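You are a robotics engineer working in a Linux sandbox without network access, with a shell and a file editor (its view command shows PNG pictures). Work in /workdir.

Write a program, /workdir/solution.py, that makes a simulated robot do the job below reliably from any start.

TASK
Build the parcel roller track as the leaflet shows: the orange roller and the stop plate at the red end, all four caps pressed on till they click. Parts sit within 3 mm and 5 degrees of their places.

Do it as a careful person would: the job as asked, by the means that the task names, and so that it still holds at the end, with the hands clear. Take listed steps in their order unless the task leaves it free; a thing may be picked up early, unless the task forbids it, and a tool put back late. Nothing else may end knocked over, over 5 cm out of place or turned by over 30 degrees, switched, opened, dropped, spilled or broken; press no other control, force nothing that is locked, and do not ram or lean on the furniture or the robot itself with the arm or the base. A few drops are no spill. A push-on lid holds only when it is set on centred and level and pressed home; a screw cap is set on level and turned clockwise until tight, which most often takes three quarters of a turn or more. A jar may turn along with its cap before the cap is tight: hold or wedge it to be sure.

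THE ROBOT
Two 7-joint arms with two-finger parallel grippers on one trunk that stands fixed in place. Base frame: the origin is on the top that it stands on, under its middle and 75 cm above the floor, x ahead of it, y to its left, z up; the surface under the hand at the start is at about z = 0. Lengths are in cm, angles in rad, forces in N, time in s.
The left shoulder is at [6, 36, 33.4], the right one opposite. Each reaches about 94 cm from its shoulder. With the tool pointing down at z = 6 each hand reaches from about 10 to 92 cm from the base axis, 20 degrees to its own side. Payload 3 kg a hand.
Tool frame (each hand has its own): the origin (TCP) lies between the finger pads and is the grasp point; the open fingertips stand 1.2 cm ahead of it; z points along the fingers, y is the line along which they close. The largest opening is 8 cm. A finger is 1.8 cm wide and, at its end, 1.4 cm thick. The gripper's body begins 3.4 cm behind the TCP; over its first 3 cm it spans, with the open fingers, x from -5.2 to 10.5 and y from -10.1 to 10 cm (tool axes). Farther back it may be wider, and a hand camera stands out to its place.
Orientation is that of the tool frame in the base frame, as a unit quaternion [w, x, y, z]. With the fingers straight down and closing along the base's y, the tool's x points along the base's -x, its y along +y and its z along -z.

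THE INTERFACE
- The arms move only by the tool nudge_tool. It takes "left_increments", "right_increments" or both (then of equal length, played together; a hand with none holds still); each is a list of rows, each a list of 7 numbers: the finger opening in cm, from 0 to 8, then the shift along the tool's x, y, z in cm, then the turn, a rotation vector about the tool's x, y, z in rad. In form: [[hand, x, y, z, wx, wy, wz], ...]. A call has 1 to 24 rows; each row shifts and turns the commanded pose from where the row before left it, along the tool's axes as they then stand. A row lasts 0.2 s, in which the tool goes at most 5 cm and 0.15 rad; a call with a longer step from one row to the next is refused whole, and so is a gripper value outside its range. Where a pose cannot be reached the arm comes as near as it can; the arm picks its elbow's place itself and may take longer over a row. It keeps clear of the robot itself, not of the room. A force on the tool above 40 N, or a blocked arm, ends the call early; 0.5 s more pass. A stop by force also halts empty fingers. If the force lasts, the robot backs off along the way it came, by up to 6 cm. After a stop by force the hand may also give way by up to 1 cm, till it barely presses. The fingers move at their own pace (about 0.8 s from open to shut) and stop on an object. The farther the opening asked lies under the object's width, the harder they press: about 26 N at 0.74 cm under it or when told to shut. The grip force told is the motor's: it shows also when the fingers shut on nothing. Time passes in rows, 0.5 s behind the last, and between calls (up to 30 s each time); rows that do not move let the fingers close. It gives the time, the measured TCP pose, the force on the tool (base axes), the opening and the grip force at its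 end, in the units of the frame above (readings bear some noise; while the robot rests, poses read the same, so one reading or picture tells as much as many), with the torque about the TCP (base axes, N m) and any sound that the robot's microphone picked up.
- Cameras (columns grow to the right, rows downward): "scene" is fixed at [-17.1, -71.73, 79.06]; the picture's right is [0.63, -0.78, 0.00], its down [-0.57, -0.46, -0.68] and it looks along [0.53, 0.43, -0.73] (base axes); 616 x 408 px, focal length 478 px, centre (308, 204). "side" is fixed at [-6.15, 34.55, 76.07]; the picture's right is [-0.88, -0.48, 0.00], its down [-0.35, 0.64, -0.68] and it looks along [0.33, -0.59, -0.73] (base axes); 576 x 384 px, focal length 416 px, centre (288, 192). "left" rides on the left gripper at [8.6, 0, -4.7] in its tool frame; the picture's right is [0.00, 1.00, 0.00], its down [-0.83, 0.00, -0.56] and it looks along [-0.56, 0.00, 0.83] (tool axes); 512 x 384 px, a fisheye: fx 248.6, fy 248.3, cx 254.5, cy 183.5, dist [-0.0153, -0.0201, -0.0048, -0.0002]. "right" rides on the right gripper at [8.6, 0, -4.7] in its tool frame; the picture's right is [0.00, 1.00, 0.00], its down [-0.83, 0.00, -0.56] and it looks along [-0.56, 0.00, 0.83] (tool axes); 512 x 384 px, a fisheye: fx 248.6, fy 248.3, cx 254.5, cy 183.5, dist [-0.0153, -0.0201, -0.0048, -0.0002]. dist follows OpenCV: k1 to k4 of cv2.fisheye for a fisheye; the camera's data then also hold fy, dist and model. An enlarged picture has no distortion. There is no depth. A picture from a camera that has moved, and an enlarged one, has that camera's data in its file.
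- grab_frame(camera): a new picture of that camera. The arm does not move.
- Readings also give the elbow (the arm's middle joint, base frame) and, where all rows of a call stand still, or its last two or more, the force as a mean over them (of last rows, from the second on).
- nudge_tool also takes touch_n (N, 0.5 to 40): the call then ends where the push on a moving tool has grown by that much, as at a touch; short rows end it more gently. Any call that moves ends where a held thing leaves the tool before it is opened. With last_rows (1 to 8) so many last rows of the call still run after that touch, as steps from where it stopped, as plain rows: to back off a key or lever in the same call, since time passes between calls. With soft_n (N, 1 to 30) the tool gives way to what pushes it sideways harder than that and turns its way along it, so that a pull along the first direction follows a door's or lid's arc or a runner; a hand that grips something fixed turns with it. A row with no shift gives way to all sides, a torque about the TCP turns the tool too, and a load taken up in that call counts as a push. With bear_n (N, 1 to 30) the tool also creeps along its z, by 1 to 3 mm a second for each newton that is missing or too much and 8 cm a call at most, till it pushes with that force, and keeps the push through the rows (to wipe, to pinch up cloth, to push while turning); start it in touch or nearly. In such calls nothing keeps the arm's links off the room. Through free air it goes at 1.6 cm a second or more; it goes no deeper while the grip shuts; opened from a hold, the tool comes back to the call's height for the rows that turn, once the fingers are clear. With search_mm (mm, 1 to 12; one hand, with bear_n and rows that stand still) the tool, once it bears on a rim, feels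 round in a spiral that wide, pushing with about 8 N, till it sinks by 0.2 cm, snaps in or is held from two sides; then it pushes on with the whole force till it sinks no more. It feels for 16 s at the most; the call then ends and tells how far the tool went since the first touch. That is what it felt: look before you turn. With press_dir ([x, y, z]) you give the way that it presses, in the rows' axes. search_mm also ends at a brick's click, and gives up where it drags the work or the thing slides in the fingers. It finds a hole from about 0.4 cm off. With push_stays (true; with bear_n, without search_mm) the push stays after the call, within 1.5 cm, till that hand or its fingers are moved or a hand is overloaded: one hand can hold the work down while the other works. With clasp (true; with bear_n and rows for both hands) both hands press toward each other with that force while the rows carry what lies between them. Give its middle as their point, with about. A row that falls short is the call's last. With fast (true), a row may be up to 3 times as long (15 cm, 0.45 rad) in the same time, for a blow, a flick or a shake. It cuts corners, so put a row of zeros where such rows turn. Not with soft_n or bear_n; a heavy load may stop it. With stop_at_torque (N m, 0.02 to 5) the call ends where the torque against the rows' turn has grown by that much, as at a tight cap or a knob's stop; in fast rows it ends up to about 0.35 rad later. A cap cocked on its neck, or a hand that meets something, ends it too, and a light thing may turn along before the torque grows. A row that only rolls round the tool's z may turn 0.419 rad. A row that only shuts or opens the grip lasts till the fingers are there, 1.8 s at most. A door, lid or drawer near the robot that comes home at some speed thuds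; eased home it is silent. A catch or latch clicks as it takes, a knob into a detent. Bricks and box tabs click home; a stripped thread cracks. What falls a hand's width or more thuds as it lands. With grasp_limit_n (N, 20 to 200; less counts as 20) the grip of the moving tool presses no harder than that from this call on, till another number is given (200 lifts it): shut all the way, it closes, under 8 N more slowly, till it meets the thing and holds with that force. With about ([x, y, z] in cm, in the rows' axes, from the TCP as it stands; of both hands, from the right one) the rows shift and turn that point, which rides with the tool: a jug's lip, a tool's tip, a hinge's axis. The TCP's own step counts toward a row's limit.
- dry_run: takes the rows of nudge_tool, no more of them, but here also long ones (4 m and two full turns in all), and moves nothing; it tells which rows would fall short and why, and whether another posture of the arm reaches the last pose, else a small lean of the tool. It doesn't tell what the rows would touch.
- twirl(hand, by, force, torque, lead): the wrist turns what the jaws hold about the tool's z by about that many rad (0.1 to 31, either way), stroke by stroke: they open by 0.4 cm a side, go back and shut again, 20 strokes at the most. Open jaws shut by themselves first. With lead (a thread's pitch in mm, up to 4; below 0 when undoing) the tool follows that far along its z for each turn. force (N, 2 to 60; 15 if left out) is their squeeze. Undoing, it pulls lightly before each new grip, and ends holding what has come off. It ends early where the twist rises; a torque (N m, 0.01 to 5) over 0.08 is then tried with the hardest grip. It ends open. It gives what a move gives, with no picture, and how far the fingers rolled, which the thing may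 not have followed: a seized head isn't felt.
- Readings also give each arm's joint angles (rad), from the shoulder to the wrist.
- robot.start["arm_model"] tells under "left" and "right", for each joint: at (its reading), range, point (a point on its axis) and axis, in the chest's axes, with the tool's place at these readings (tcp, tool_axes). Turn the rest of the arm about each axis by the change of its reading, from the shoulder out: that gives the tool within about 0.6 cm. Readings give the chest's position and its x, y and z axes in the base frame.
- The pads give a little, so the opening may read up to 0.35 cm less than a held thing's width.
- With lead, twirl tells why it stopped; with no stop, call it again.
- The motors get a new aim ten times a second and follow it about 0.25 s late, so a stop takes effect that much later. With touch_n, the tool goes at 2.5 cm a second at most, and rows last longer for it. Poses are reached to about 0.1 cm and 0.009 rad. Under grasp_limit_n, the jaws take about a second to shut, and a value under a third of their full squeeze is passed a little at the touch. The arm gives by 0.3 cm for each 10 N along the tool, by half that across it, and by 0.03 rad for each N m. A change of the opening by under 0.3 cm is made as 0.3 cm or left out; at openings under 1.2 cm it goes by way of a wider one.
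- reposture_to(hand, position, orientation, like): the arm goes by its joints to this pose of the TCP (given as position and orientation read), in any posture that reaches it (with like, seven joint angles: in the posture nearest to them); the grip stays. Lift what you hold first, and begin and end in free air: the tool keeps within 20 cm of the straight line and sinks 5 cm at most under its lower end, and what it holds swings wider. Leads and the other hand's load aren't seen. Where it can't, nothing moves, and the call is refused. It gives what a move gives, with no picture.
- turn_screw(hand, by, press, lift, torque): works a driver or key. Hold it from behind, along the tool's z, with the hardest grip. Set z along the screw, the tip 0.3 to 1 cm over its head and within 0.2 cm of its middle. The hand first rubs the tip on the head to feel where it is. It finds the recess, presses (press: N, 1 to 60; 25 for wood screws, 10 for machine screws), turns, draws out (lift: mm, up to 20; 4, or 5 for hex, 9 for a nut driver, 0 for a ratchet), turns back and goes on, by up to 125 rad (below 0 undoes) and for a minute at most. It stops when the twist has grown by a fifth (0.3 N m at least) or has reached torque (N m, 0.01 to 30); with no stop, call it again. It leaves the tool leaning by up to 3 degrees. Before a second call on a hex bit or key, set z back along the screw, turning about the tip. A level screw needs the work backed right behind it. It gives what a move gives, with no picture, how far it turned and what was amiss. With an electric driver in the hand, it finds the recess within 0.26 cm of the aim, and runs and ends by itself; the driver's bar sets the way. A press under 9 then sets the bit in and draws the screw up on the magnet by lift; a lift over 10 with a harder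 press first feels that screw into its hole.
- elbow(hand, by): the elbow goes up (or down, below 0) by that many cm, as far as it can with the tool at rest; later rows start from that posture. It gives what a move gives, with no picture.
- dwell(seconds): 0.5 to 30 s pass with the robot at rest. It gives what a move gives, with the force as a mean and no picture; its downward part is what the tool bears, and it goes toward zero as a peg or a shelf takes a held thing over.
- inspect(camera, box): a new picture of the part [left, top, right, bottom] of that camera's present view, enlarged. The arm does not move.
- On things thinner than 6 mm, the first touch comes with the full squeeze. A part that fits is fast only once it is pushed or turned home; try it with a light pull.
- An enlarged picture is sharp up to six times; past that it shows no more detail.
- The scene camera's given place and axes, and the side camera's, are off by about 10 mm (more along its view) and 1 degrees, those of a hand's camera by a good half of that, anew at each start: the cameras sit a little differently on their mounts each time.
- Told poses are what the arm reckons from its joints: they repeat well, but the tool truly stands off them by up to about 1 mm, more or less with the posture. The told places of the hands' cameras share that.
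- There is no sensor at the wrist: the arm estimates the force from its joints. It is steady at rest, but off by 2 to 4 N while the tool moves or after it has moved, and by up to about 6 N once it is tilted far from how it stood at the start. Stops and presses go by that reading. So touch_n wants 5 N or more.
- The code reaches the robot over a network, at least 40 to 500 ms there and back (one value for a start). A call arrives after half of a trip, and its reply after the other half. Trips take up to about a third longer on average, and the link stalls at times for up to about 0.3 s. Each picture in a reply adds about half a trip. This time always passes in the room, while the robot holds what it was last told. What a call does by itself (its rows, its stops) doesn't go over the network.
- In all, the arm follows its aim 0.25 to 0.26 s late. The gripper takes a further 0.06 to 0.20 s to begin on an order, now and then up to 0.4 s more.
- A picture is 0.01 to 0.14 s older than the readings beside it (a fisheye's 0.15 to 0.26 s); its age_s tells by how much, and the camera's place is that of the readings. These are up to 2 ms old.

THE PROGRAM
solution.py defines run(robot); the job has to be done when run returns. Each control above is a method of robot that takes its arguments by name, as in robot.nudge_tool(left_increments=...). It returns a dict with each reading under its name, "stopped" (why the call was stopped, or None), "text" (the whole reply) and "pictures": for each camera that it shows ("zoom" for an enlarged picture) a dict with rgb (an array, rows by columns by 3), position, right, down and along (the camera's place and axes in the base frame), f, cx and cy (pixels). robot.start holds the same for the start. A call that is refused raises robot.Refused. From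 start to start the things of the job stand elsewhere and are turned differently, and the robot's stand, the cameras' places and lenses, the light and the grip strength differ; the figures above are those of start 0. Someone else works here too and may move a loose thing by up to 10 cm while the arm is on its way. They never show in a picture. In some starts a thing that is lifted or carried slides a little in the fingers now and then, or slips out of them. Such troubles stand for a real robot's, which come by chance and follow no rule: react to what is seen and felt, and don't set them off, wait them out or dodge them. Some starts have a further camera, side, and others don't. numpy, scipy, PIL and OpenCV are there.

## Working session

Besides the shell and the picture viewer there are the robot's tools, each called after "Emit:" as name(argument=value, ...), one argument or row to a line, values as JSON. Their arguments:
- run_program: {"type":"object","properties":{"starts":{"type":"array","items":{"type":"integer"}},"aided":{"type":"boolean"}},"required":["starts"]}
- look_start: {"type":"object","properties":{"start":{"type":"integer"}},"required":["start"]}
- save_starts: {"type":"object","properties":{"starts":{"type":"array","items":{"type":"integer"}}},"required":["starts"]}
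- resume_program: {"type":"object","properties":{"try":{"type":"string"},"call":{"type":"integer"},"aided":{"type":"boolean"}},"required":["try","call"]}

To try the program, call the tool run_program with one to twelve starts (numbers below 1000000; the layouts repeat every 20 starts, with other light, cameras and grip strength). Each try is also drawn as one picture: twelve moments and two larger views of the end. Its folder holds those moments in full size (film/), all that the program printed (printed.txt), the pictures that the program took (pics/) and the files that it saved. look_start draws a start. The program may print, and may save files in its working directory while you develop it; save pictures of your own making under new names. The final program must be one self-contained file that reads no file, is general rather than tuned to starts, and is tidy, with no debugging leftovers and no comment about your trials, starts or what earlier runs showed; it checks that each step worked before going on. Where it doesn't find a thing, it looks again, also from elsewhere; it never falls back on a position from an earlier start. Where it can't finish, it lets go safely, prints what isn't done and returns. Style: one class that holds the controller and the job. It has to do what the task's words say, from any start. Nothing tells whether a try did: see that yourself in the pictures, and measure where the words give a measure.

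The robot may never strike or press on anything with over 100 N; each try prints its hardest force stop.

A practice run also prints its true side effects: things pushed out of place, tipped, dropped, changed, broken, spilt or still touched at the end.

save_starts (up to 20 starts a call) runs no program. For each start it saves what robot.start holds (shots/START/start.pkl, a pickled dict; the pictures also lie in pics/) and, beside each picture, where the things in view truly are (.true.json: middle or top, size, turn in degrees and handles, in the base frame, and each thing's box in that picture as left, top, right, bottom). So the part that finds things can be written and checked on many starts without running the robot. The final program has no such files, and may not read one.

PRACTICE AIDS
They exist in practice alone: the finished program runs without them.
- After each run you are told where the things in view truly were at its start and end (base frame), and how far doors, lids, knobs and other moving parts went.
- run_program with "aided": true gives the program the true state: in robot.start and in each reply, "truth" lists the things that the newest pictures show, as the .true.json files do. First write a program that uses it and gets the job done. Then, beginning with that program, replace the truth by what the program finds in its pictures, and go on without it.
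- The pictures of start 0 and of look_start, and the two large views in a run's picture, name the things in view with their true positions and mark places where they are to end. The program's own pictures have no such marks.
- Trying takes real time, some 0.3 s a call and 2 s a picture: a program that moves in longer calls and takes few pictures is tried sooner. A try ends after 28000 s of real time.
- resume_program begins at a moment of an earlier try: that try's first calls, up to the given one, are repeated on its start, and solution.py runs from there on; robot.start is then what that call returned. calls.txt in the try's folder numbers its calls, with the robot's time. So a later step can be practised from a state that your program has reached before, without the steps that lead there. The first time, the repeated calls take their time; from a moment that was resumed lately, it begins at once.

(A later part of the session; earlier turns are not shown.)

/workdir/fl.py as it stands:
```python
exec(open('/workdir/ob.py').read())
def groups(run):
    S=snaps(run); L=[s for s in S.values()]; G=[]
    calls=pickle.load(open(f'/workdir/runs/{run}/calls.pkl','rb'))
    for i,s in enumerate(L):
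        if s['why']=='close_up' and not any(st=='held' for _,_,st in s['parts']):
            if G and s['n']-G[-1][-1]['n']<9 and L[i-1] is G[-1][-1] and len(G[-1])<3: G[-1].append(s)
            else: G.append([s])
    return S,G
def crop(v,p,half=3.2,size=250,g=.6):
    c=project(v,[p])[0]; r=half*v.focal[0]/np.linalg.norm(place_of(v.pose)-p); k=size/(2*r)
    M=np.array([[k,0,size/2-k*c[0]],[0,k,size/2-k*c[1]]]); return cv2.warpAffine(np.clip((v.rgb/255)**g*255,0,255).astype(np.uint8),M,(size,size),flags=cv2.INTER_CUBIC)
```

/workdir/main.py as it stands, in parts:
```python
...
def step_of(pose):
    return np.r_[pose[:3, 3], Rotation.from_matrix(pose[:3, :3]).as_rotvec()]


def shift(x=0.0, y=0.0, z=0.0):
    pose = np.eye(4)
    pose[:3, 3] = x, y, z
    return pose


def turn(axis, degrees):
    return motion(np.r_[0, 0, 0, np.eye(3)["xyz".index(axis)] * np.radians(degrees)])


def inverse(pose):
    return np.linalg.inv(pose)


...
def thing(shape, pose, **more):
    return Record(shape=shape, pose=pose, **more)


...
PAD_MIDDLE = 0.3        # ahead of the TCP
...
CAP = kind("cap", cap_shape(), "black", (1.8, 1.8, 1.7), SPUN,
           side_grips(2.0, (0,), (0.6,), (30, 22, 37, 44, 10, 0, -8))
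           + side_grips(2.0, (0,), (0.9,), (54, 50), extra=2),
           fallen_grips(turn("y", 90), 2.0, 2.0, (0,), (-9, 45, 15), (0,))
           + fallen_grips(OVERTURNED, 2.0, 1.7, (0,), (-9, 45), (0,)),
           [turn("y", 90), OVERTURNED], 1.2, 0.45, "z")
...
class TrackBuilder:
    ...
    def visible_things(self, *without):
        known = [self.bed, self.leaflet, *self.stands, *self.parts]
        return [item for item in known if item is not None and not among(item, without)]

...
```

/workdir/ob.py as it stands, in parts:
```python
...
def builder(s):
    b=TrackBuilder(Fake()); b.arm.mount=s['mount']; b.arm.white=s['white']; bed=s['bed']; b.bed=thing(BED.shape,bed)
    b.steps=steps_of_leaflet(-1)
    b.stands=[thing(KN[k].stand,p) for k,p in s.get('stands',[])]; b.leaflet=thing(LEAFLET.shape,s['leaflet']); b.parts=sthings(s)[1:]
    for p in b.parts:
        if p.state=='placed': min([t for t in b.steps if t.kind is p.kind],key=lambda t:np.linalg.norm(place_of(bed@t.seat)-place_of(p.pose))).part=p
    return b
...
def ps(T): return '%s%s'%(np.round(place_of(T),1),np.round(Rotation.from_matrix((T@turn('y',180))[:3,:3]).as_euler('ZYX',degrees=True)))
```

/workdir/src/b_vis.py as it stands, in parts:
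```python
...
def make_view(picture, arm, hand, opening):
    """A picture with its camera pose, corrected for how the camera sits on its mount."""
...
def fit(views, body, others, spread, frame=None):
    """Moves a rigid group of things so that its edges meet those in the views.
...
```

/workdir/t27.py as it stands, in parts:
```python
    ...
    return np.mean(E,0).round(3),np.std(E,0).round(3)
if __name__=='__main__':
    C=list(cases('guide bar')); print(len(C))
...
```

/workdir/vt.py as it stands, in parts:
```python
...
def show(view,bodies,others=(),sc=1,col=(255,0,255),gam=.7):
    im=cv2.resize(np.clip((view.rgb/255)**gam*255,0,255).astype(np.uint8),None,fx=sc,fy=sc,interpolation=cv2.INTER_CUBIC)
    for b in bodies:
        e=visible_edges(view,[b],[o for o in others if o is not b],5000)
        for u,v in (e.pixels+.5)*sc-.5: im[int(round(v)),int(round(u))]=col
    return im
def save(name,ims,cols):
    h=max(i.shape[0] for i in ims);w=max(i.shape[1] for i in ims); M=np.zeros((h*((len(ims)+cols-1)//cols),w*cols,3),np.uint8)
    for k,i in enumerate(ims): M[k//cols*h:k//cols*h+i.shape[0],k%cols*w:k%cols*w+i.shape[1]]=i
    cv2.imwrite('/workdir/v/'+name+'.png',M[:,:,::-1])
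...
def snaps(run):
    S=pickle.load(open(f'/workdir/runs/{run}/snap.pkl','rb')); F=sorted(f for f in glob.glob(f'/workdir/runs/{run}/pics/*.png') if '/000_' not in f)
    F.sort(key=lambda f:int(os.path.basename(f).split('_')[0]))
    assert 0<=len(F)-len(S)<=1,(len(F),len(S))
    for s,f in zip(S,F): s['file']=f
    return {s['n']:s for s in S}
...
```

Emit:
run_program(
  starts=[52,44],
  aided=true,
)

```text
start 52: the program ran to its end; ended at 884 s after 601 calls; force stops 0; side effects: none; picture: runs/037_start52/film.png
truly, at the start (base frame, cm): slotted rail middle [29.8, -4.0, 2.0], turned 0.0 degrees; yellow guide bar middle [29.8, 6.4, 1.7], turned 0.0 degrees; slotted rail middle [29.8, 1.2, 2.0], turned 0.0 degrees; yellow guide bar middle [29.8, 11.6, 1.7], turned 0.0 degrees; blue roller middle [22.4, -45.6, 2.1], turned -90.0 degrees; blue roller middle [22.4, -58.6, 2.1], turned -90.0 degrees; blue roller middle [37.2, -45.6, 2.1], turned -90.0 degrees; blue roller middle [37.2, -52.1, 2.1], turned -90.0 degrees; orange brake roller middle [22.4, -52.1, 2.1], turned -90.0 degrees; red stop plate middle [40.3, -13.5, 3.9], turned 0.0 degrees; green ramp middle [39.2, -33.0, 2.2], turned 0.0 degrees; push cap middle [35.9, -12.4, 1.5], turned -156.0 degrees; push cap middle [35.4, -18.5, 1.5], turned -4.0 degrees; push cap middle [34.8, -32.5, 1.5], turned -90.0 degrees; push cap middle [34.8, -38.0, 1.5], turned -90.0 degrees; track leaflet middle [55.2, -24.0, 13.3], turned -90.0 degrees
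truly, at the end (base frame, cm): slotted rail middle [17.7, -24.1, 2.8], turned -90.0 degrees; yellow guide bar middle [17.8, -24.0, 5.3], turned 90.0 degrees; slotted rail middle [29.5, -24.0, 2.8], turned -90.0 degrees; yellow guide bar middle [29.5, -24.0, 5.3], turned -90.0 degrees; blue roller middle [23.6, -15.5, 3.3], turned -90.0 degrees; blue roller middle [23.6, -28.4, 3.3], turned -90.0 degrees; blue roller middle [23.6, -24.1, 3.3], turned -90.0 degrees; blue roller middle [23.6, -19.8, 3.3], turned -90.0 degrees; orange brake roller middle [23.6, -32.7, 3.3], turned -90.0 degrees; red stop plate middle [23.7, -35.7, 4.5], turned -90.0 degrees; green ramp middle [23.6, -11.4, 3.0], turned -90.0 degrees; push cap middle [17.8, -37.4, 7.3], turned 124.0 degrees; push cap middle [17.7, -10.6, 7.3], turned 76.0 degrees; push cap middle [29.4, -37.4, 7.3], turned -118.0 degrees; push cap middle [29.3, -10.6, 7.3], turned 0.0 degrees; washcloth middle [23.0, -79.8, 2.2], its own corners [[21.9, -84.6, 0.3], [29.1, -75.8, 0.3], [19.6, -77.7, 3.9], [13.7, -86.8, 0.3]], 28% lying open
done 15 /15 close_on #307 the part is not between the fingers;

start 44: the program ran to its end; ended at 751 s after 597 calls; force stops 0; side effects: none; picture: runs/037_start44/film.png
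truly, at the start (base frame, cm): slotted rail middle [25.3, -4.9, 2.0], turned 179.0 degrees; yellow guide bar middle [29.8, 6.4, 1.7], turned 0.0 degrees; slotted rail middle [29.8, 1.2, 2.0], turned 0.0 degrees; yellow guide bar middle [29.8, 11.6, 1.7], turned 0.0 degrees; blue roller middle [22.4, -45.6, 2.1], turned -90.0 degrees; blue roller middle [22.4, -58.6, 2.1], turned -90.0 degrees; blue roller middle [37.2, -45.6, 2.1], turned -90.0 degrees; blue roller middle [37.2, -52.1, 2.1], turned -90.0 degrees; orange brake roller middle [22.4, -52.1, 2.1], turned -90.0 degrees; red stop plate middle [40.3, -13.5, 3.9], turned 0.0 degrees; green ramp middle [39.2, -33.0, 2.2], turned 0.0 degrees; push cap middle [37.1, -12.0, 1.5], turned 77.0 degrees; push cap middle [36.9, -18.0, 1.5], turned 5.0 degrees; push cap middle [34.8, -32.5, 1.5], turned -90.0 degrees; push cap middle [34.8, -38.0, 1.5], turned -90.0 degrees; track leaflet middle [55.2, -24.0, 13.3], turned -90.0 degrees
truly, at the end (base frame, cm): slotted rail middle [29.4, -24.1, 2.8], turned 90.0 degrees; yellow guide bar middle [17.7, -24.0, 5.3], turned 90.0 degrees; slotted rail middle [17.8, -24.1, 2.8], turned 90.0 degrees; yellow guide bar middle [29.4, -24.0, 5.3], turned -90.0 degrees; blue roller middle [23.7, -15.5, 3.3], turned -90.0 degrees; blue roller middle [23.7, -19.8, 3.3], turned -90.0 degrees; blue roller middle [23.7, -24.1, 3.3], turned -90.0 degrees; blue roller middle [23.7, -28.4, 3.3], turned -90.0 degrees; orange brake roller middle [23.6, -32.7, 3.3], turned -90.0 degrees; red stop plate middle [23.6, -35.7, 4.5], turned -90.0 degrees; green ramp middle [23.6, -11.3, 3.0], turned -90.0 degrees; push cap middle [17.8, -10.6, 7.3], turned 136.0 degrees; push cap middle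 [29.4, -10.6, 7.3], turned 66.0 degrees; push cap middle [29.4, -37.4, 7.3], turned -130.0 degrees; push cap middle [17.8, -37.4, 7.3], turned -40.0 degrees; washcloth middle [23.0, -79.8, 2.2], its own corners [[21.9, -84.6, 0.3], [29.1, -75.8, 0.3], [19.6, -77.7, 3.9], [13.7, -86.8, 0.3]], 28% lying open
truly, parts that move: right drawer of the table slides from 0 (shut) to 310 (open) mm: 0 at the start, 0 to 0 on the way, 0 at the end
done 15 /15
```

```bash
cd /workdir && awk '$2>800 && $2<1000 {printf "%s:%s ", $1, substr($4,1,3)}' runs/036_start52/calls.txt; echo; cat runs/036_start52/pics/$(ls runs/036_start52/pics | grep zoom.json | sed -n 100p); echo; cat vt.py; cat ob.py; grep -n "locate_held cap\|put_on_pin\|workable_plan.*cap" runs/037_start52/log.txt | cut -c1-220
```

```text
545:nud 546:nud 547:nud 548:nud 549:dwe 550:ins 551:ins 552:ins 553:nud 554:nud 555:nud 556:nud 557:nud 558:dwe 559:ins 560:ins 561:ins 562:nud 563:nud 564:nud 565:nud 566:nud 567:dwe 568:ins 569:ins 570:ins 571:nud 572:nud 573:nud 574:nud 575:nud 576:dwe 577:ins 578:ins 579:ins 580:nud 581:nud 582:nud 583:nud 584:nud 585:nud 586:dwe 587:ins 588:ins 589:ins 590:nud 591:nud 592:nud 593:nud 594:nud 595:nud 596:nud 597:nud 598:nud 599:nud 600:nud 601:dry 602:dry 603:nud 604:dwe 605:ins 606:ins 607:nud 608:nud 609:nud 610:nud 611:nud 612:dry 613:nud 614:dwe 615:gra 616:dry 617:nud 618:dwe 619:gra 620:dry 621:nud 622:dwe 623:gra 624:dry 625:dry 626:nud 627:dwe 628:ins 629:dry 630:dry 631:nud 632:dwe 633:ins 634:dry 635:dry 636:nud 637:dwe 638:ins 639:dry 640:dry 641:nud 642:dwe 643:ins 644:dry 645:dry 646:nud 647:dwe 648:ins 649:dry 650:dry 651:nud 652:dwe 653:ins 654:dry 655:dry 656:nud 657:dwe 658:ins 659:dry 660:dry 661:nud 662:dwe 663:ins 664:dry 665:dry 666:nud 667:dwe 668:ins 669:dry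 670:dry 671:dry 672:dry 673:nud 674:dwe 675:gra 676:dry 677:nud 678:dwe 679:gra 680:dry 681:nud 682:dwe 683:gra 684:dry 685:dry 686:nud 687:dwe 688:ins 689:dry 690:dry 
{"position": [28.53, -25.03, 20.66], "right": [0.0048, 1.0, -0.0045], "down": [1.0, -0.0047, 0.011], "along": [0.011, -0.0045, -1.0], "f": 883.9, "cx": -94.9, "cy": 125.4, "age_s": 0.22}
import pickle,glob,os,sys,time
exec(open('/workdir/src/a_geo.py').read()+open('/workdir/src/b_vis.py').read()+open('/workdir/src/c_find.py').read())
np.set_printoptions(precision=3,suppress=True,linewidth=200)
def ld(run,n,mount=np.eye(4),white=None,op=8):
    p=pickle.load(open(f'/workdir/runs/{run}/{n}.pkl','rb')); H=np.eye(4); H[:3,3],H[:3,:3]=p['right_pose']
    return make_view(p,H,op,mount,white)
def tr(run,n): return pickle.load(open(f'/workdir/runs/{run}/{n}.truth','rb'))
def show(view,bodies,others=(),sc=1,col=(255,0,255),gam=.7):
    im=cv2.resize(np.clip((view.rgb/255)**gam*255,0,255).astype(np.uint8),None,fx=sc,fy=sc,interpolation=cv2.INTER_CUBIC)
    for b in bodies:
        e=visible_edges(view,[b],[o for o in others if o is not b],5000)
        for u,v in (e.pixels+.5)*sc-.5: im[int(round(v)),int(round(u))]=col
    return im
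def save(name,ims,cols):
    h=max(i.shape[0] for i in ims);w=max(i.shape[1] for i in ims); M=np.zeros((h*((len(ims)+cols-1)//cols),w*cols,3),np.uint8)
    for k,i in enumerate(ims): M[k//cols*h:k//cols*h+i.shape[0],k%cols*w:k%cols*w+i.shape[1]]=i
    cv2.imwrite('/workdir/v/'+name+'.png',M[:,:,::-1])
RUNS=['012_start%d'%i for i in (2,3,4,5,7,8,9,10,11,12)]+['011_start1']
BP=shift(23.6,-24,1.4)@turn('z',-90)
import json
from PIL import Image
def lp(n,run='015_start0'):
    p=json.load(open(f'/workdir/runs/{run}/pics/{n}.json')); p['rgb']=np.array(Image.open(f'/workdir/runs/{run}/pics/{n}.png').convert('RGB')); return p
KN={k.name:k for k in (RAIL,BAR,BLUE_ROLLER,ORANGE_ROLLER,PLATE,RAMP,CAP)}
def snaps(run):
    S=pickle.load(open(f'/workdir/runs/{run}/snap.pkl','rb')); F=sorted(f for f in glob.glob(f'/workdir/runs/{run}/pics/*.png') if '/000_' not in f)
    F.sort(key=lambda f:int(os.path.basename(f).split('_')[0]))
    assert 0<=len(F)-len(S)<=1,(len(F),len(S))
    for s,f in zip(S,F): s['file']=f
    return {s['n']:s for s in S}
def sv(s,mount=None):
    p=dict(s['pic']); p['rgb']=np.array(Image.open(s['file']).convert('RGB')); return make_view(p,Record(mount=s['mount'] if mount is None else mount,white=s['white'],offset=s.get('offset',np.eye(4))),s['hand'],s['opening'])
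def sthings(s):
    T=[thing(KN[k].shape,p,kind=KN[k],state=st,stray=False) for k,p,st in s['parts']]
    return [thing(BED.shape,s['bed'],kind=BED,state='bed')]+T
import pickle,sys,glob,os,time
exec(open('/workdir/vt.py').read().replace("open('/workdir/src/c_find.py').read())","open('/workdir/src/c_find.py').read()+open('/workdir/src/d_job.py').read())"))
class Fake:
    Refused=KeyError
    def __init__(s,k=0): s.start=pickle.load(open(f'/workdir/shots/{k}/start.pkl','rb'))
def builder(s):
    b=TrackBuilder(Fake()); b.arm.mount=s['mount']; b.arm.white=s['white']; bed=s['bed']; b.bed=thing(BED.shape,bed)
    b.steps=steps_of_leaflet(-1)
    b.stands=[thing(KN[k].stand,p) for k,p in s.get('stands',[])]; b.leaflet=thing(LEAFLET.shape,s['leaflet']); b.parts=sthings(s)[1:]
    for p in b.parts:
        if p.state=='placed': min([t for t in b.steps if t.kind is p.kind],key=lambda t:np.linalg.norm(place_of(bed@t.seat)-place_of(p.pose))).part=p
    return b
def margin(h):
    a=h[:3,2]; t=place_of(h)-21*a-np.array([6,-36,33.4]); l=t@a; s=np.linalg.norm(t-l*a); return np.hypot(s-8.8,l)-21.3
def ps(T): return '%s%s'%(np.round(place_of(T),1),np.round(Rotation.from_matrix((T@turn('y',180))[:3,:3]).as_euler('ZYX',degrees=True)))
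273:workable_plan right cap[36.01 -12.21 1.44] y-0.3 t0.0 cost 9.5 take[36.09 -12.00 2.53][70 50 -0] put[18.06 -37.30 8.81][-10 50 -0] hold[0.23 0.00 1.09][0 50 0] (11.9s)
285:put_on_pin True h0.41 [] 
296:workable_plan right cap[35.50 -18.37 1.44] y0.0 t0.0 cost 2.5 take[35.65 -18.34 2.30][10 30 -0] put[17.78 -10.32 8.05][90 30 -0] hold[0.15 0.00 0.86][0 30 0] (9.9s)
309:put_on_pin True h0.10 ['snap'] 
316:workable_plan right cap[34.93 -32.39 1.44] y-0.4 t0.0 cost 3.3 take[35.08 -32.42 2.30][-10 30 0] put[29.65 -37.34 8.15][-40 30 -0] hold[0.15 0.00 0.86][0 30 0] (5.7s)
330:put_on_pin True h0.06 ['snap'] 
335:workable_plan right cap[34.93 -37.92 1.44] y0.1 t0.0 cost 2.8 take[35.08 -37.92 2.30][0 30 -0] put[29.48 -10.29 8.07][90 30 -0] hold[0.15 0.00 0.86][0 30 0] (3.5s)
349:put_on_pin True h0.05 ['snap'] 
```

```bash
cd /workdir && cat > t38.py <<'EOF'
exec(open('/workdir/vt.py').read())
def g(n,run='036_start52'):
    f=glob.glob(f'/workdir/runs/{run}/pics/{n:03d}_*.png')[0]; im=np.array(Image.open(f).convert('RGB')); k=380/max(im.shape[:2])
    im=cv2.resize(np.clip((im/255)**.55*255,0,255).astype(np.uint8),None,fx=k,fy=k,interpolation=cv2.INTER_AREA); cv2.putText(im,str(n),(4,14),0,.5,(255,255,0),1); return im
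if __name__=='__main__': save('a',[g(int(n)) for n in sys.argv[1:]],3)
EOF
ls runs/036_start52/pics | grep png | awk -F_ '$1>505 && $1<560' | sort -n | tr '\n' ' '; python t38.py 550 551 552 559 560 561 587 588 589
```

```text
506_zoom.png 511_zoom.png 520_zoom.png 521_zoom.png 522_zoom.png 529_zoom.png 533_zoom.png 538_zoom.png 547_zoom.png 548_zoom.png 549_zoom.png Traceback (most recent call last):
  File "/workdir/t38.py", line 5, in <module>
    if __name__=='__main__': save('a',[g(int(n)) for n in sys.argv[1:]],3)
                                       ~^^^^^^^^
  File "/workdir/t38.py", line 3, in g
    f=glob.glob(f'/workdir/runs/{run}/pics/{n:03d}_*.png')[0]; im=np.array(Image.open(f).convert('RGB')); k=380/max(im.shape[:2])
      ~~~~~~~~~~~~~~~~~~~~~~~~~~~~~~~~~~~~~~~~~~~~~~~~~~~~^^^
IndexError: list index out of range
```

View /workdir/v/a.png

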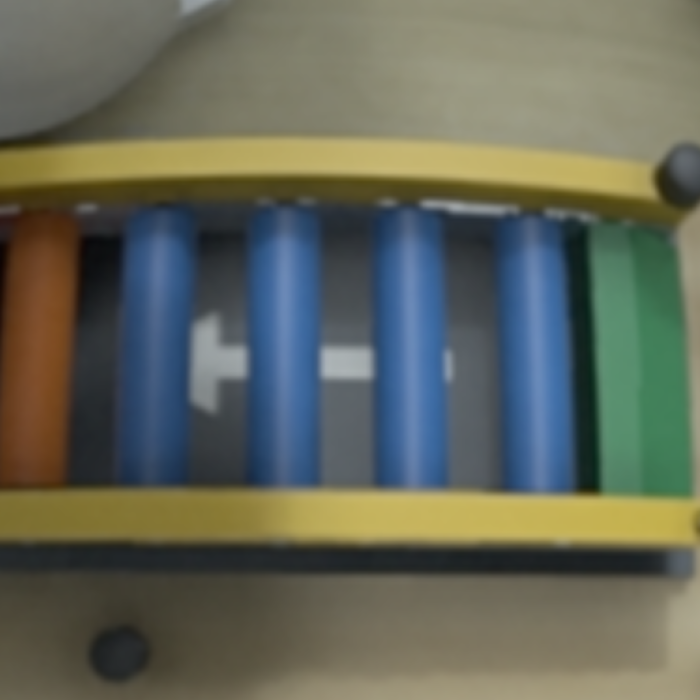

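```bash
cd /workdir && ls runs/036_start52/pics | grep png | awk -F_ '$1>500 && $1<620 {print $1}' | sort -n | tr '\n' ' '; echo; awk '$1>500 && $1<552 && ($4=="inspect"||$4=="grab_frame") {printf "%s ", $1}' runs/036_start52/calls.txt; python t38.py 520 521 522 547 548 549 556 557 558
```

```text
502 506 511 520 521 522 529 533 538 547 548 549 563 567 572 580 581 582 590 591 592 600 601 602 609 610 611 618 619 
501 514 518 523 531 532 533 540 541 542 550 551 Traceback (most recent call last):
  File "/workdir/t38.py", line 5, in <module>
    if __name__=='__main__': save('a',[g(int(n)) for n in sys.argv[1:]],3)
                                       ~^^^^^^^^
  File "/workdir/t38.py", line 3, in g
    f=glob.glob(f'/workdir/runs/{run}/pics/{n:03d}_*.png')[0]; im=np.array(Image.open(f).convert('RGB')); k=380/max(im.shape[:2])
      ~~~~~~~~~~~~~~~~~~~~~~~~~~~~~~~~~~~~~~~~~~~~~~~~~~~~^^^
IndexError: list index out of range
```

```bash
cd /workdir && python t38.py 580 581 582 590 591 592 609 610 611
```

```text
(no output)
```

View /workdir/v/a.png

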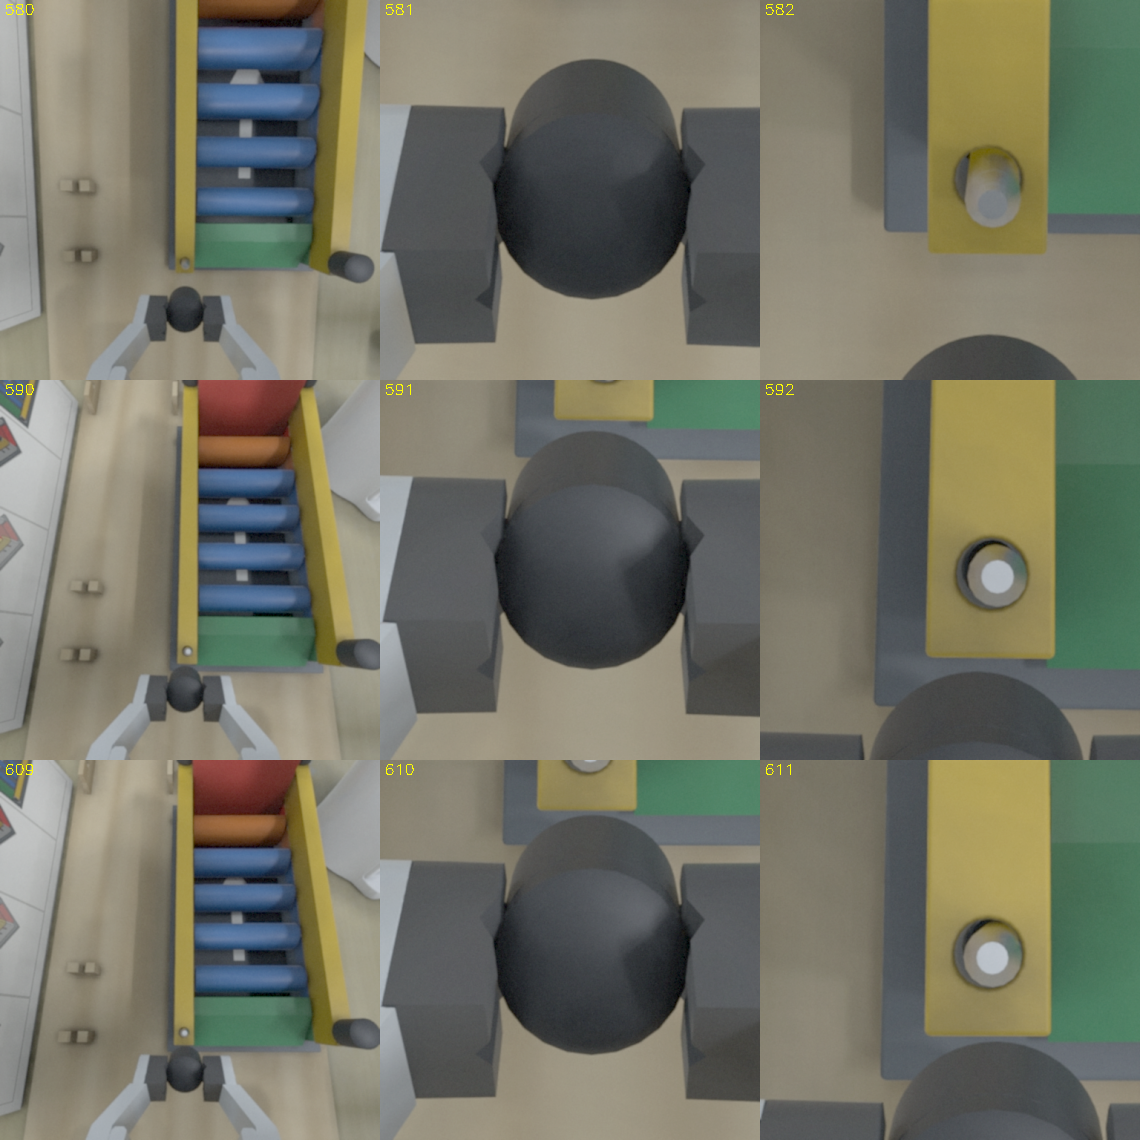

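```bash
cd /workdir && grep -n "locate_held.*cap" runs/037_start52/log.txt | cut -c1-200; grep -n "def cap_shape" -A14 src/a_geo.py; sed -n 117,122p src/c_find.py; cat src/b_vis.py | sed -n 1,215p
```

```text
281:locate_held 0.83/26 0.83/30 0.79/48 cap[19.60 -37.39 9.73] y-9.7 t0.4 slid[-0.16 0.16 -0.05][0.0 0.4 0.0] T[19.5, -37.5, 9.7] y124.0 t0 
304:locate_held 1.00/40 0.86/34 0.99/73 cap[17.76 -8.60 9.77] y90.0 t0.9 slid[0.12 -0.00 -0.01][-0.0 0.8 0.0] T[17.8, -8.8, 9.8] y76.0 t0 
324:locate_held 1.00/58 1.00/58 0.92/99 cap[31.00 -38.16 9.93] y-39.6 t0.7 slid[-0.04 0.18 0.09][0.0 -0.3 0.0] T[30.8, -38.3, 9.9] y-118.0 t1 
343:locate_held 1.00/36 0.88/37 1.00/74 cap[29.31 -8.73 9.98] y90.5 t0.3 slid[-0.00 -0.00 0.05][-0.0 0.2 0.0] T[29.3, -8.9, 10.0] y1.0 t0 
252:def cap_shape():
253-    return make_shape([post(0, 0, [(-0.85, 1.0), (0.63, 1.0), (0.85, 0.35)], "black")],
254-                      holes(-0.85, 0.32, [0]))
255-
256-
257-def stand_shape(reach, half_width, side, bottom):
258-    """The four wooden blocks between which a part waits, in the frame of that part."""
259-    return make_shape([box((x - half_width, x + half_width), (0.37 * way, side * way), (bottom, bottom + 2.1))
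260-                       for x in (-reach, reach) for way in (-1, 1)], spacing=0.4)
261-
262-
263-def leaflet_shape():
264-    """A card that leans back toward +y from its foot along the x axis."""
265-    outline = [(0, 0), (0.5, 0), (14.6, 26.5), (15.1, 26.5)]
266-    return make_shape([piece([(x, y, z) for x in (-21, 21) for y, z in outline], "grey")],
CAP = kind("cap", cap_shape(), "black", (1.8, 1.8, 1.7), SPUN,
           side_grips(2.0, (0,), (0.6,), (30, 22, 37, 44, 10, 0, -8))
           + side_grips(2.0, (0,), (0.9,), (54, 50), extra=2),
           fallen_grips(turn("y", 90), 2.0, 2.0, (0,), (-9, 45, 15), (0,))
           + fallen_grips(OVERTURNED, 2.0, 1.7, (0,), (-9, 45), (0,)),
           [turn("y", 90), OVERTURNED], 1.2, 0.45, "z")


# ------------------------------------------------------------------------------- pictures

# Colour classes in log chromaticity: direction (degrees), its tolerance, least strength.
HUES = {"red": (-10, 18, 0.55), "orange": (-49, 15, 0.65), "yellow": (-79, 14, 0.68),
        "green": (-149, 22, 0.33), "blue": (135, 25, 0.3)}


def chroma(rgb):
    logs = np.log(rgb + 4)
    return np.stack([logs[..., 0] - logs[..., 1], logs[..., 2] - logs[..., 1]], axis=-1)


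def white_of(rgb):
    """The colour of white things (gripper, paper) in a picture."""
    pixels = rgb.reshape(-1, 3)
    pixels = pixels[pixels.max(axis=1) < 250]
    least = pixels.min(axis=1)
    return np.median(pixels[least > np.percentile(least, 93)], axis=0)


def ramp_up(value, middle, width):
    return np.clip(0.5 + (value - middle) / width, 0, 1)


def likeness(rgb, colour, white):
    """How well pixels match a colour class, from 0 to 1."""
    tint = chroma(rgb) - chroma(white)
    strength = np.linalg.norm(tint, axis=-1)
    if colour in HUES:
        direction, tolerance, least = HUES[colour]
        angle = np.degrees(np.arctan2(tint[..., 1], tint[..., 0]))
        off = np.abs((angle - direction + 180) % 360 - 180)
        return ramp_up(strength, least, 0.2) * ramp_up(-off, -tolerance, 10)
    plain = ramp_up(tint[..., 1], -0.14, 0.12) * ramp_up(-strength, -0.33, 0.12)
    light = rgb.mean(axis=-1) / white.mean()
    if colour == "bright":
        return plain * ramp_up(light, 0.52, 0.14)
    if colour == "black":
        return ramp_up(tint[..., 1], -0.2, 0.12) * ramp_up(-strength, -0.33, 0.12) \
            * ramp_up(-light, -0.36, 0.14)
    return plain


def make_view(picture, arm, hand, opening):
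    """A picture with its camera pose, corrected for how the camera sits on its mount."""
    told = np.eye(4)
    told[:3] = np.array([picture[key] for key in ("right", "down", "along", "position")]).T
    told[:3, :3] = Rotation.from_matrix(told[:3, :3]).as_matrix()
    told = arm.offset @ told
    rgb = cv2.GaussianBlur(np.asarray(picture["rgb"], np.float32), (0, 0), 0.8)
    return Record(rgb=rgb, told=told, pose=told @ arm.mount, gripper=gripper(hand, opening),
                  focal=np.array([picture["f"], picture.get("fy", picture["f"])]),
                  centre=np.array([picture["cx"], picture["cy"]]),
                  bend=picture["dist"] if picture.get("model") == "fisheye" else None,
                  white=white_of(rgb) if arm.white is None else arm.white)


def project(view, points, pose=None):
    local = apply(inverse(view.pose if pose is None else pose), points)
    if view.bend is None:
        flat = local[:, :2] / np.maximum(local[:, 2:], 1e-3)
    else:
        radius = np.linalg.norm(local[:, :2], axis=1) + 1e-9
        angle = np.arctan2(radius, local[:, 2])
        bent = angle * np.polyval([*view.bend[::-1], 1], np.minimum(angle, 1.3) ** 2)
        flat = local[:, :2] * (bent / radius)[:, None]
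    return view.centre + view.focal * flat


def in_picture(view, pixels, border=4):
    height, width = view.rgb.shape[:2]
    inside = ((pixels >= border) & (pixels < np.array([width, height]) - border)).all(axis=1)
    if view.bend is not None:
        inside &= np.linalg.norm(pixels - view.centre, axis=1) < 0.98 * view.focal[0]
    return inside


def colours_at(view, pixels):
    """Samples the picture at a two-dimensional array of pixel places."""
    return cv2.remap(view.rgb, pixels.astype(np.float32), None, cv2.INTER_LINEAR,
                     borderMode=cv2.BORDER_REPLICATE)


def visible_edges(view, body, others, limit=450):
    """Edge samples of the body that the view shows: outlines, creases and marks."""
    eye = place_of(view.pose)
    found = []
    for item in body:
        shape, axes = item.shape, item.pose[:3, :3].T
        sight = apply(inverse(item.pose), eye) - shape.points
        sight /= np.linalg.norm(sight, axis=1, keepdims=True)
        one, two = (shape.one * sight).sum(axis=1), (shape.two * sight).sum(axis=1)
        outline = (one > 0) != (two > 0)
        keep = outline | (shape.sharp & (one > 0.1) & (two > 0.1))
        outward = shape.outward
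        if "metal" in shape.colours:    # its sides mirror what is around, so only tops count
            first, second = shape.one @ axes[:, 2] > 0.7, shape.two @ axes[:, 2] > 0.7
            keep = outline = (first & (one > 0.1)) | (second & (two > 0.1))
            outward = np.where((first != second)[:, None],
                               np.where(first[:, None], shape.two, shape.one), outward)
        found.append((apply(item.pose, shape.points[keep]), shape.tangents[keep] @ axes,
                      outward[keep] @ axes, shape.colours[keep], outline[keep], shape.sharp[keep],
                      (one == two)[keep]))
    points, tangents, outward, colours, outline, sharp, mark = map(np.concatenate, zip(*found))
    pixels = project(view, points)
    keep = np.flatnonzero(in_picture(view, pixels))
    keep = keep[~hidden(eye, points[keep], body, -0.02)]
    keep = keep[~hidden(eye, points[keep], [*view.gripper, *others], 0.08)]
    if len(keep) > limit:
        keep = keep[np.linspace(0, len(keep) - 1, limit).astype(int)]
    points, pixels = points[keep], pixels[keep]
    slopes = np.stack([project(view, points + 0.01 * axis) - pixels for axis in np.eye(3)], 2) / 0.01
    run = np.einsum("nij,nj->ni", slopes, tangents[keep])
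    normals = np.c_[-run[:, 1], run[:, 0]] / (np.linalg.norm(run, axis=1, keepdims=True) + 1e-9)
    pull = np.einsum("ni,nij->nj", normals, slopes)
    side = np.where((pull * outward[keep]).sum(axis=1) < 0, -1, 1)[:, None]
    sheen = 0.3 * np.linalg.norm(pull, axis=1) * ~sharp[keep]   # round rims mirror what is near
    return Record(points=points, pixels=pixels, normals=normals * side, pull=pull * side,
                  colours=colours[keep], outline=outline[keep], mark=mark[keep],
                  inset=np.maximum(2.5, sheen))


def edge_candidates(view, edges, reach, count=4):
    """The likeliest edges along each sample's normal: their offsets (px) and weights."""
    def sample(distances):
        line = edges.pixels[:, None] + distances[..., None] * edges.normals[:, None]
        aside = 1.2 * edges.normals[:, None, ::-1] * [-1, 1]
        return sum(colours_at(view, line + k * aside) for k in (-1, 0, 1)) / 3

    steps = np.arange(-np.ceil(reach) - 3, np.ceil(reach) + 3.1, 0.5)
    profile, inside = sample(steps), sample(steps[6:-6] - edges.inset[:, None])
    contrast = np.linalg.norm(profile[:, 4:] - profile[:, :-4], axis=2)
    before, here, after = contrast[:, 3:-5], contrast[:, 4:-4], contrast[:, 5:-3]
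    weights = here ** 2 / (here ** 2 + (5 + 0.06 * profile[:, 6:-6].mean(axis=2)) ** 2)
    weights *= (here > before) & (here >= after) & (weights > 0.15)
    for colour in set(edges.colours) - {""}:
        rows = edges.colours == colour
        weights[rows] *= 0.15 + 0.85 * likeness(inside[rows], colour, view.white)
    offsets = steps[6:-6] + 0.25 * (before - after) / np.minimum(before - 2 * here + after, -1e-6)
    best = np.argsort(-weights, axis=1)[:, :count]
    weights = np.take_along_axis(weights, best, 1)
    return np.take_along_axis(offsets, best, 1) * (weights > 0), weights


def consensus(rates, offsets, weights, prior, starts, blurs):
    """Climbs from each start to the step that most edges agree on; returns the best one."""
    def agreement(steps, blur):
        misses = offsets - (steps @ rates.T)[:, :, None]
        return weights * np.exp(-0.5 * (misses / blur) ** 2)

    def merit(steps, blur):
        votes = np.log(agreement(steps, blur).max(axis=2) + 0.15).sum(axis=1)
        return votes - ((steps - prior) ** 2).sum(axis=1)

    steps = starts[np.argsort(-merit(starts, blurs[0]))[:24]]
    for blur in blurs:
        agree = agreement(steps, blur)
        total = (agree.sum(axis=2) + 0.15) * max(1.0, blur) ** 2
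        normal = (rates.T * (agree.sum(axis=2) / total)[:, None]) @ rates + np.eye(len(prior))
        right = ((agree * offsets).sum(axis=2) / total) @ rates + prior
        steps = np.linalg.solve(normal, right[:, :, None])[:, :, 0]
    best = np.argmax(merit(steps, blurs[-1]))
    return steps[best], agreement(steps[best:best + 1], blurs[-1])[0]


def doubled(points, pixels, normals):
    """Which samples were matched to the same bit of an edge as a far one of the same model."""
    apart = pixels[:, None] - pixels
    same = (np.linalg.norm(apart, axis=2) < 5) & (np.abs((apart * normals[:, None]).sum(axis=2)) < 1.5)
    return (same & (np.linalg.norm(points[:, None] - points, axis=2) > 1)).any(axis=1)


def fit(views, body, others, spread, frame=None):
    """Moves a rigid group of things so that its edges meet those in the views.

    `spread` tells how uncertain the pose is, as shifts and turns in the axes of `frame`
    (by default the base axes at the first thing). The result holds the correcting motion,
    the first thing's new pose, the share of edges that were found and the matches.
    """
    frame = shift(*place_of(body[0].pose)) if frame is None else frame
    scale = np.r_[spread, 0.25]                 # the last one: outlines seem grown by blur (px)
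    random = np.random.default_rng(0)
    state, result = np.zeros(7), Record(move=np.eye(4), pose=body[0].pose, support=0.0, merit=0)
    for wide in (1.0, 0.3, 0.0):
        moved = [thing(item.shape, result.move @ item.pose) for item in body]
        pivot = apply(result.move, place_of(frame))
        found = []
        for view in views:
            edges = visible_edges(view, moved, others)
            if len(edges.points) < 8:
                continue
            rates = np.c_[edges.pull @ frame[:3, :3],
                          np.cross(edges.points - pivot, edges.pull) @ frame[:3, :3],
                          edges.outline] * scale
            reach = min(2.2 * wide * np.percentile(np.linalg.norm(rates, axis=1), 90), 40) + 3
            offsets, weights = edge_candidates(view, edges, reach)
            offsets -= (edges.outline * state[6] * scale[6])[:, None]
            found.append(Record(view=view, edges=edges, rates=rates, offsets=offsets,
                                weights=weights, reach=reach))
        if not found:
            return result
        rates, offsets, weights = (np.vstack([getattr(f, key) for f in found])
                                   for key in ("rates", "offsets", "weights"))
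        starts = wide * random.normal(size=(int(400 * wide) + 1, 7))
        starts[0] = 0
        first = max(1.2, np.mean([f.reach for f in found]) / 6)
        blurs = np.r_[np.geomspace(first, 1.0, 8), 0.8, 0.8]
        step, agree = consensus(rates, offsets, weights, -state, starts, blurs)
        state += step
        matched = apply(inverse(result.pose), np.vstack([f.edges.points for f in found]))
        result.move = frame @ motion(state[:6] * scale[:6]) @ inverse(frame)
        result.pose = result.move @ body[0].pose
    outline = np.concatenate([f.edges.outline for f in found])
```

```bash
cd /workdir && sed -n 215,232p src/b_vis.py; grep -n "def clear_best" -A8 src/*.py; cat > t39.py <<'EOF'
exec(open('/workdir/fl.py').read())
S=snaps('037_start52'); s=[s for s in S.values() if s['why']=='locate_held'][-1]; b=builder(s)
cam=inverse(s['hand'])@sv(s).told
def V(n):
    p=lp('%03d_zoom'%n,'036_start52'); told=np.eye(4); told[:3]=np.array([p[k] for k in ("right","down","along","position")]).T; told[:3,:3]=Rotation.from_matrix(told[:3,:3]).as_matrix()
    hand=told@inverse(cam); return make_view(p,Record(mount=s['mount'],white=s['white'],offset=np.eye(4)),hand,s['opening']),hand
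held=[p for p in b.parts if p.state=='held'][0]; others=b.visible_things(held); hold=CAP.grips[0].hold
ims=[]
for n in (580,590,609):
    (w,hand),(z,_)=V(n),V(n+1); pads=hand@shift(z=PAD_MIDDLE)@turn('y',-30); start=hand@inverse(hold); print(n,ps(hand))
    def tell(r): st=step_of(inverse(start)@r.pose); return '%.2f/%d %s %.1f'%(r.support,r.merit,st[:3].round(2),np.degrees(st[4]))
    rough=[fit([w],[thing(CAP.shape,start)],others,sp,pads) for sp in np.outer((0.5,1,3),(0.25,0.06,0.25,.001,0.05,0.006))]
    print('  ',*map(tell,rough),sep=' | ')
    fine=[fit([w,z],[thing(CAP.shape,r.pose)],others,np.array([.1,.04,.1,.0002,.02,.004]),pads) for r in rough]
    print('  ',*map(tell,fine),sep=' | ')
    if n==580: ims+=[cv2.resize(show(z,[thing(CAP.shape,r.pose)],gam=.5),(380,380),interpolation=cv2.INTER_AREA) for r in fine]
save('a',ims,3)
EOF
python t39.py
```

```text
    outline = np.concatenate([f.edges.outline for f in found])
    offset = np.take_along_axis(offsets, agree.argmax(axis=1)[:, None], 1) + \
        (outline * state[6] * scale[6])[:, None]
    normals = np.vstack([f.edges.normals for f in found])
    good = agree.max(axis=1) > 0.15
    pixels = np.vstack([f.edges.pixels for f in found]) + offset * normals
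    result.matches = Record(points=matched[good], pixels=pixels[good], normals=normals[good])
    result.support = good[outline].mean() if outline.any() else 0.0
    source = np.concatenate([np.full(len(f.rates), k) for k, f in enumerate(found)])
    twice = sum(doubled(*(values[good & (source == k)] for values in (matched, pixels, normals))).sum()
                for k in range(len(found)))
    expected = outline | np.concatenate([f.edges.mark for f in found])
    result.merit = int(good.sum() - (~good & expected).sum() - twice / 2)
    return result


def clear_best(fits):
    """The best of some fits, where a later one has to be clearly better than an earlier one."""
src/b_vis.py:231:def clear_best(fits):
src/b_vis.py-232-    """The best of some fits, where a later one has to be clearly better than an earlier one."""
src/b_vis.py-233-    best = fits[0]
src/b_vis.py-234-    for other in fits[1:]:
src/b_vis.py-235-        if other.merit > best.merit + 0.04 * abs(best.merit) + 2:
src/b_vis.py-236-            best = other
src/b_vis.py-237-    return best
src/b_vis.py-238-
src/b_vis.py-239-
580 [29.4 -8.5 10.7][90. 30.  0.]
   | 1.00/37 [ 0.02 -0.02 -0.08] -0.6 | 1.00/39 [ 0.05 -0.03 -0.12] -0.7 | 0.91/39 [-0.33 -0.01  0.48] -14.4
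   | 0.97/70 [ 0.   -0.01 -0.  ] 0.2 | 0.97/69 [ 0.   -0.01 -0.01] 0.2 | 0.92/54 [-0.36 -0.01  0.58] -13.0
590 [29.6 -8.1  9.7][90. 45. -0.]
   | 0.89/39 [ 0.04 -0.02 -0.1 ] 0.3 | 0.89/40 [ 0.06 -0.03 -0.14] 0.3 | 0.89/40 [ 0.08 -0.03 -0.16] 0.2
   | 0.94/84 [-0.   -0.01  0.  ] 0.2 | 0.93/82 [-0.   -0.01  0.  ] 0.2 | 0.93/82 [-0.   -0.01  0.  ] 0.2
609 [29.4 -8.2  9.8][89. 45. -0.]
   | 0.91/40 [ 0.02 -0.02 -0.07] 0.8 | 0.92/41 [ 0.03 -0.03 -0.09] 0.9 | 0.92/41 [ 0.03 -0.03 -0.09] 1.0
   | 0.91/79 [ 0.   -0.01 -0.  ] 0.1 | 0.91/79 [ 0.   -0.01 -0.  ] 0.1 | 0.91/79 [ 0.   -0.01 -0.  ] 0.1
```

```bash
cd /workdir && sed -n 215,326p src/c_find.py; ls runs/036_start52/pics | grep png | awk -F_ '$1>640 && $1<830 {print $1 substr($2,1,1)}' | sort -n | tr '\n' ' '
```

```text
    across, down = np.meshgrid(*[np.arange(-half, half + 1) * CELL] * 2)
    best, angles = np.full(shown.shape, -1.0), np.zeros(shown.shape)
    for angle in np.arange(0, np.pi, 1.0 / length):
        a = np.abs(across * np.cos(angle) + down * np.sin(angle)) - length / 2
        b = np.abs(down * np.cos(angle) - across * np.sin(angle)) - width / 2
        inside = ramp_up(-np.maximum(a, b), 0, CELL)
        ring = np.abs(np.maximum(a, b) - 0.8) < 0.5
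        score = cv2.filter2D(shown, -1, inside / inside.sum() - 0.8 * ring / ring.sum())
        angles[score > best] = angle
        best = np.maximum(best, score)
    places = []
    while len(places) < count and best.max() > 0.25:
        at = np.unravel_index(np.argmax(best), best.shape)
        pose = shift(xs[at], ys[at], floor + height / 2) @ turn("z", np.degrees(angles[at]))
        places.append(pose)
        local = np.abs(apply(inverse(pose), np.stack([xs, ys, 0 * xs], axis=2)))
        best[(local[..., 0] < 0.7 * length + 0.3) & (local[..., 1] < width / 2 + 0.9)] = -1
    return places


def colour_probes(part_kind, rest, random):
    """Points of a lying part that show its colour, and points round it that do not."""
    corners = apply(rest, part_kind.shape.bounds.corners)
    low, high = corners.min(axis=0), corners.max(axis=0)
    points = random.uniform(low - (1.3, 1.3, 0), high + (1.3, 1.3, 0), (6000, 3))
    depth = np.min([depth_in(solid, apply(inverse(rest), points))
                    for solid in part_kind.shape.pieces if solid.colour], axis=0)
    inner = points[(depth < 0) & (depth > -0.3)][:90]
    outer = points[(depth > 0.6) & (depth < 1.3)][:90]
    if part_kind.colour == "metal":
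        inner[:, 2] = outer[:, 2] = high[2]
    return inner, outer, low[2]


def likely_poses(views, part_kind, others, area, doubtful=()):
    """Poses in which a part, lying in any way, fills the places that show its colour.

    Gives a few for each way to rest, the best first. Colour near doubtful poses counts less.
    """
    colour = "bright" if part_kind.colour == "metal" else part_kind.colour
    lookalikes = [item for item in others if item.shape is part_kind.shape or item.shape.radius > 20]
    layers = [evidence(views, colour, [z], others, lookalikes, area) for z in np.arange(0, 10, LAYER)]
    volume, (_, xs, ys) = np.stack([layer[0].T for layer in layers], axis=2), layers[0]
    for pose in doubtful:
        volume[np.hypot(xs - pose[0, 3], ys - pose[1, 3]).T < 3] *= 0.5
    origin, cell = np.array([area[0], area[2], 0]), np.array([CELL, CELL, LAYER])
    random = np.random.default_rng(0)
    chance = np.float64(volume.ravel()) ** 6 + 1e-12
    length = part_kind.block[0]
    found = []
    for rest in part_kind.rests:
        inner, outer, bottom = colour_probes(part_kind, rest, random)

        def score(places, turns):
            def mean(points):
                cells = (places[:, None] + points @ turns.inv().as_matrix() - origin) / cell
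                values = map_coordinates(volume, cells.reshape(-1, 3).T, order=1, mode="nearest")
                return values.reshape(len(places), -1).mean(axis=1)

            tilt = 1 - turns.as_matrix()[:, 2, 2]
            sunk = np.maximum(0, -0.1 - places[:, 2] - bottom)
            astray = beyond(area, places) + beyond(SEARCH_AREA, places)
            return mean(inner) - 0.6 * mean(outer) - 0.01 * places[:, 2] - 0.3 * tilt - sunk - astray

        count = 12000
        tilts = random.normal(size=(count, 3)) * (0.2, min(0.2, 2 / length), 0)
        turns = Rotation.from_rotvec(np.outer(random.uniform(0, 2 * np.pi, count), UP)) \
            * Rotation.from_rotvec(tilts)
        seeds = np.unravel_index(random.choice(len(chance), count, p=chance / chance.sum()), volume.shape)
        places = origin + np.transpose(seeds) * cell - turns.apply(random.choice(inner, count))
        order = np.argsort(-score(places, turns))
        groups = np.c_[places[:, :2] // 1.5, turns.apply((1, 0, 0))[:, :2] > 0][order]
        best = order[np.sort(np.unique(groups, axis=0, return_index=True)[1])[:200]]
        places, quaternions = places[best], turns[best].as_quat()
        scores = score(places, Rotation.from_quat(quaternions))
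        for size in np.geomspace(1.0, 0.08, 90):
            turns = Rotation.from_quat(quaternions)
            steps = size * random.normal(size=(len(places), 6)) * (random.random((len(places), 6)) < 0.4)
            new_places = places + turns.apply(steps[:, :3] * (0.4 + 0.1 * length, 0.6, 0.8))
            new_turns = turns * Rotation.from_rotvec(steps[:, 3:] * (0.2, 1 / length, 1 / length))
            new_scores = score(new_places, new_turns)
            better = new_scores > scores
            places[better], scores[better] = new_places[better], new_scores[better]
            quaternions[better] = new_turns.as_quat()[better]
        for _ in range(8):
            k = np.argmax(scores)
            pose = motion(np.r_[places[k], Rotation.from_quat(quaternions[k]).as_rotvec()])
            found.append(Record(score=scores[k], pose=pose @ rest))
            same_way = (Rotation.from_quat(quaternions).apply((1, 0, 0)) @ pose[:3, 0] > 0.8) | (length < 2)
            scores[(np.linalg.norm(places - places[k], axis=1) < 1 + 0.15 * length) & same_way] = -1
    return [guess.pose for guess in sorted(found, key=lambda guess: -guess.score) if guess.score > 0.15]


def fit_freely(views, part_kind, guesses, others):
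    """Fits a part from each of some rough poses; gives the results, the best first."""
    length, fits = part_kind.block[0], []
    spread = np.array([0.3, 0.3, 0.3, 0.12, min(0.2, 0.5 / length), min(0.2, 0.5 / length)])
    if part_kind is CAP:
        spread[3:] = 0.2
    spread[3:] *= part_kind.turns_that_show + 0.001
    for pose in guesses:
        for share in (1.0, 0.4):
            found = fit(views, [thing(part_kind.shape, pose)], others, share * spread, pose)
            pose = found.pose
        fits.append(found)
    return sorted(fits, key=lambda found: -found.merit)[:3]


def best_views(views, point, count):
    """The views that show a point from nearest."""
    showing = [view for view in views if in_picture(view, project(view, [point]), 15)[0]]
    return sorted(showing, key=lambda view: np.linalg.norm(place_of(view.pose) - point))[:count]
656z 657z 667r 671r 675r 680z 685z 690z 695z 701z 706z 711z 716z 721z 728r 732r 737r 742z 747z 752z 757z 762z 767z 773z 778z 783z 788r 792r 796r 801z 806z 811z 817z 822r 826r 
```

```bash
cd /workdir && sed -n 186,208p src/c_find.py; cat > t40.py <<'EOF'
exec(open('/workdir/t38.py').read().split('if __name__')[0])
ims=[cv2.resize(g(n),None,fx=.7,fy=.7,interpolation=cv2.INTER_AREA) for n in (667,671,675,680,695,711,742,757,773,801,817,822)]
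save('a',ims,4)
EOF
python t40.py
```

```text
    xs, ys = np.meshgrid(np.arange(*area[:2], CELL), np.arange(*area[2:], CELL))
    total, weight = np.full(xs.shape, 0.003), np.full(xs.shape, 0.01)
    for view in views:
        eye, match, known = place_of(view.pose), np.ones(xs.shape), np.ones(xs.shape)
        for z in levels:
            points = np.stack([xs, ys, np.full(xs.shape, z)], axis=2)
            pixels = project(view, points.reshape(-1, 3))
            known *= in_picture(view, pixels).reshape(xs.shape)
            rgb = colours_at(view, pixels.reshape(*xs.shape, 2))
            match = np.minimum(match, likeness(rgb, colour, view.white))
        coarse = points[1::2, 1::2]
        covered = hidden(eye, coarse.reshape(-1, 3), [*view.gripper, *blockers], 0.2)
        behind = 2 * coarse.reshape(-1, 3) - eye
        covered |= hidden(eye, behind, lookalikes, 0.2)
        bare = np.flatnonzero(hidden(eye, behind, bed, 0.2))
        covered[bare] |= ~hidden(eye, behind[bare], on_bed, -0.15)
        known *= cv2.resize(np.float32(covered.reshape(coarse.shape[:2])), xs.shape[::-1]) < 0.1
        known *= (25 / np.linalg.norm(points - eye, axis=2)) ** 3
        total += known * match
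        weight += known
    return np.float32(total / weight), xs, ys
```

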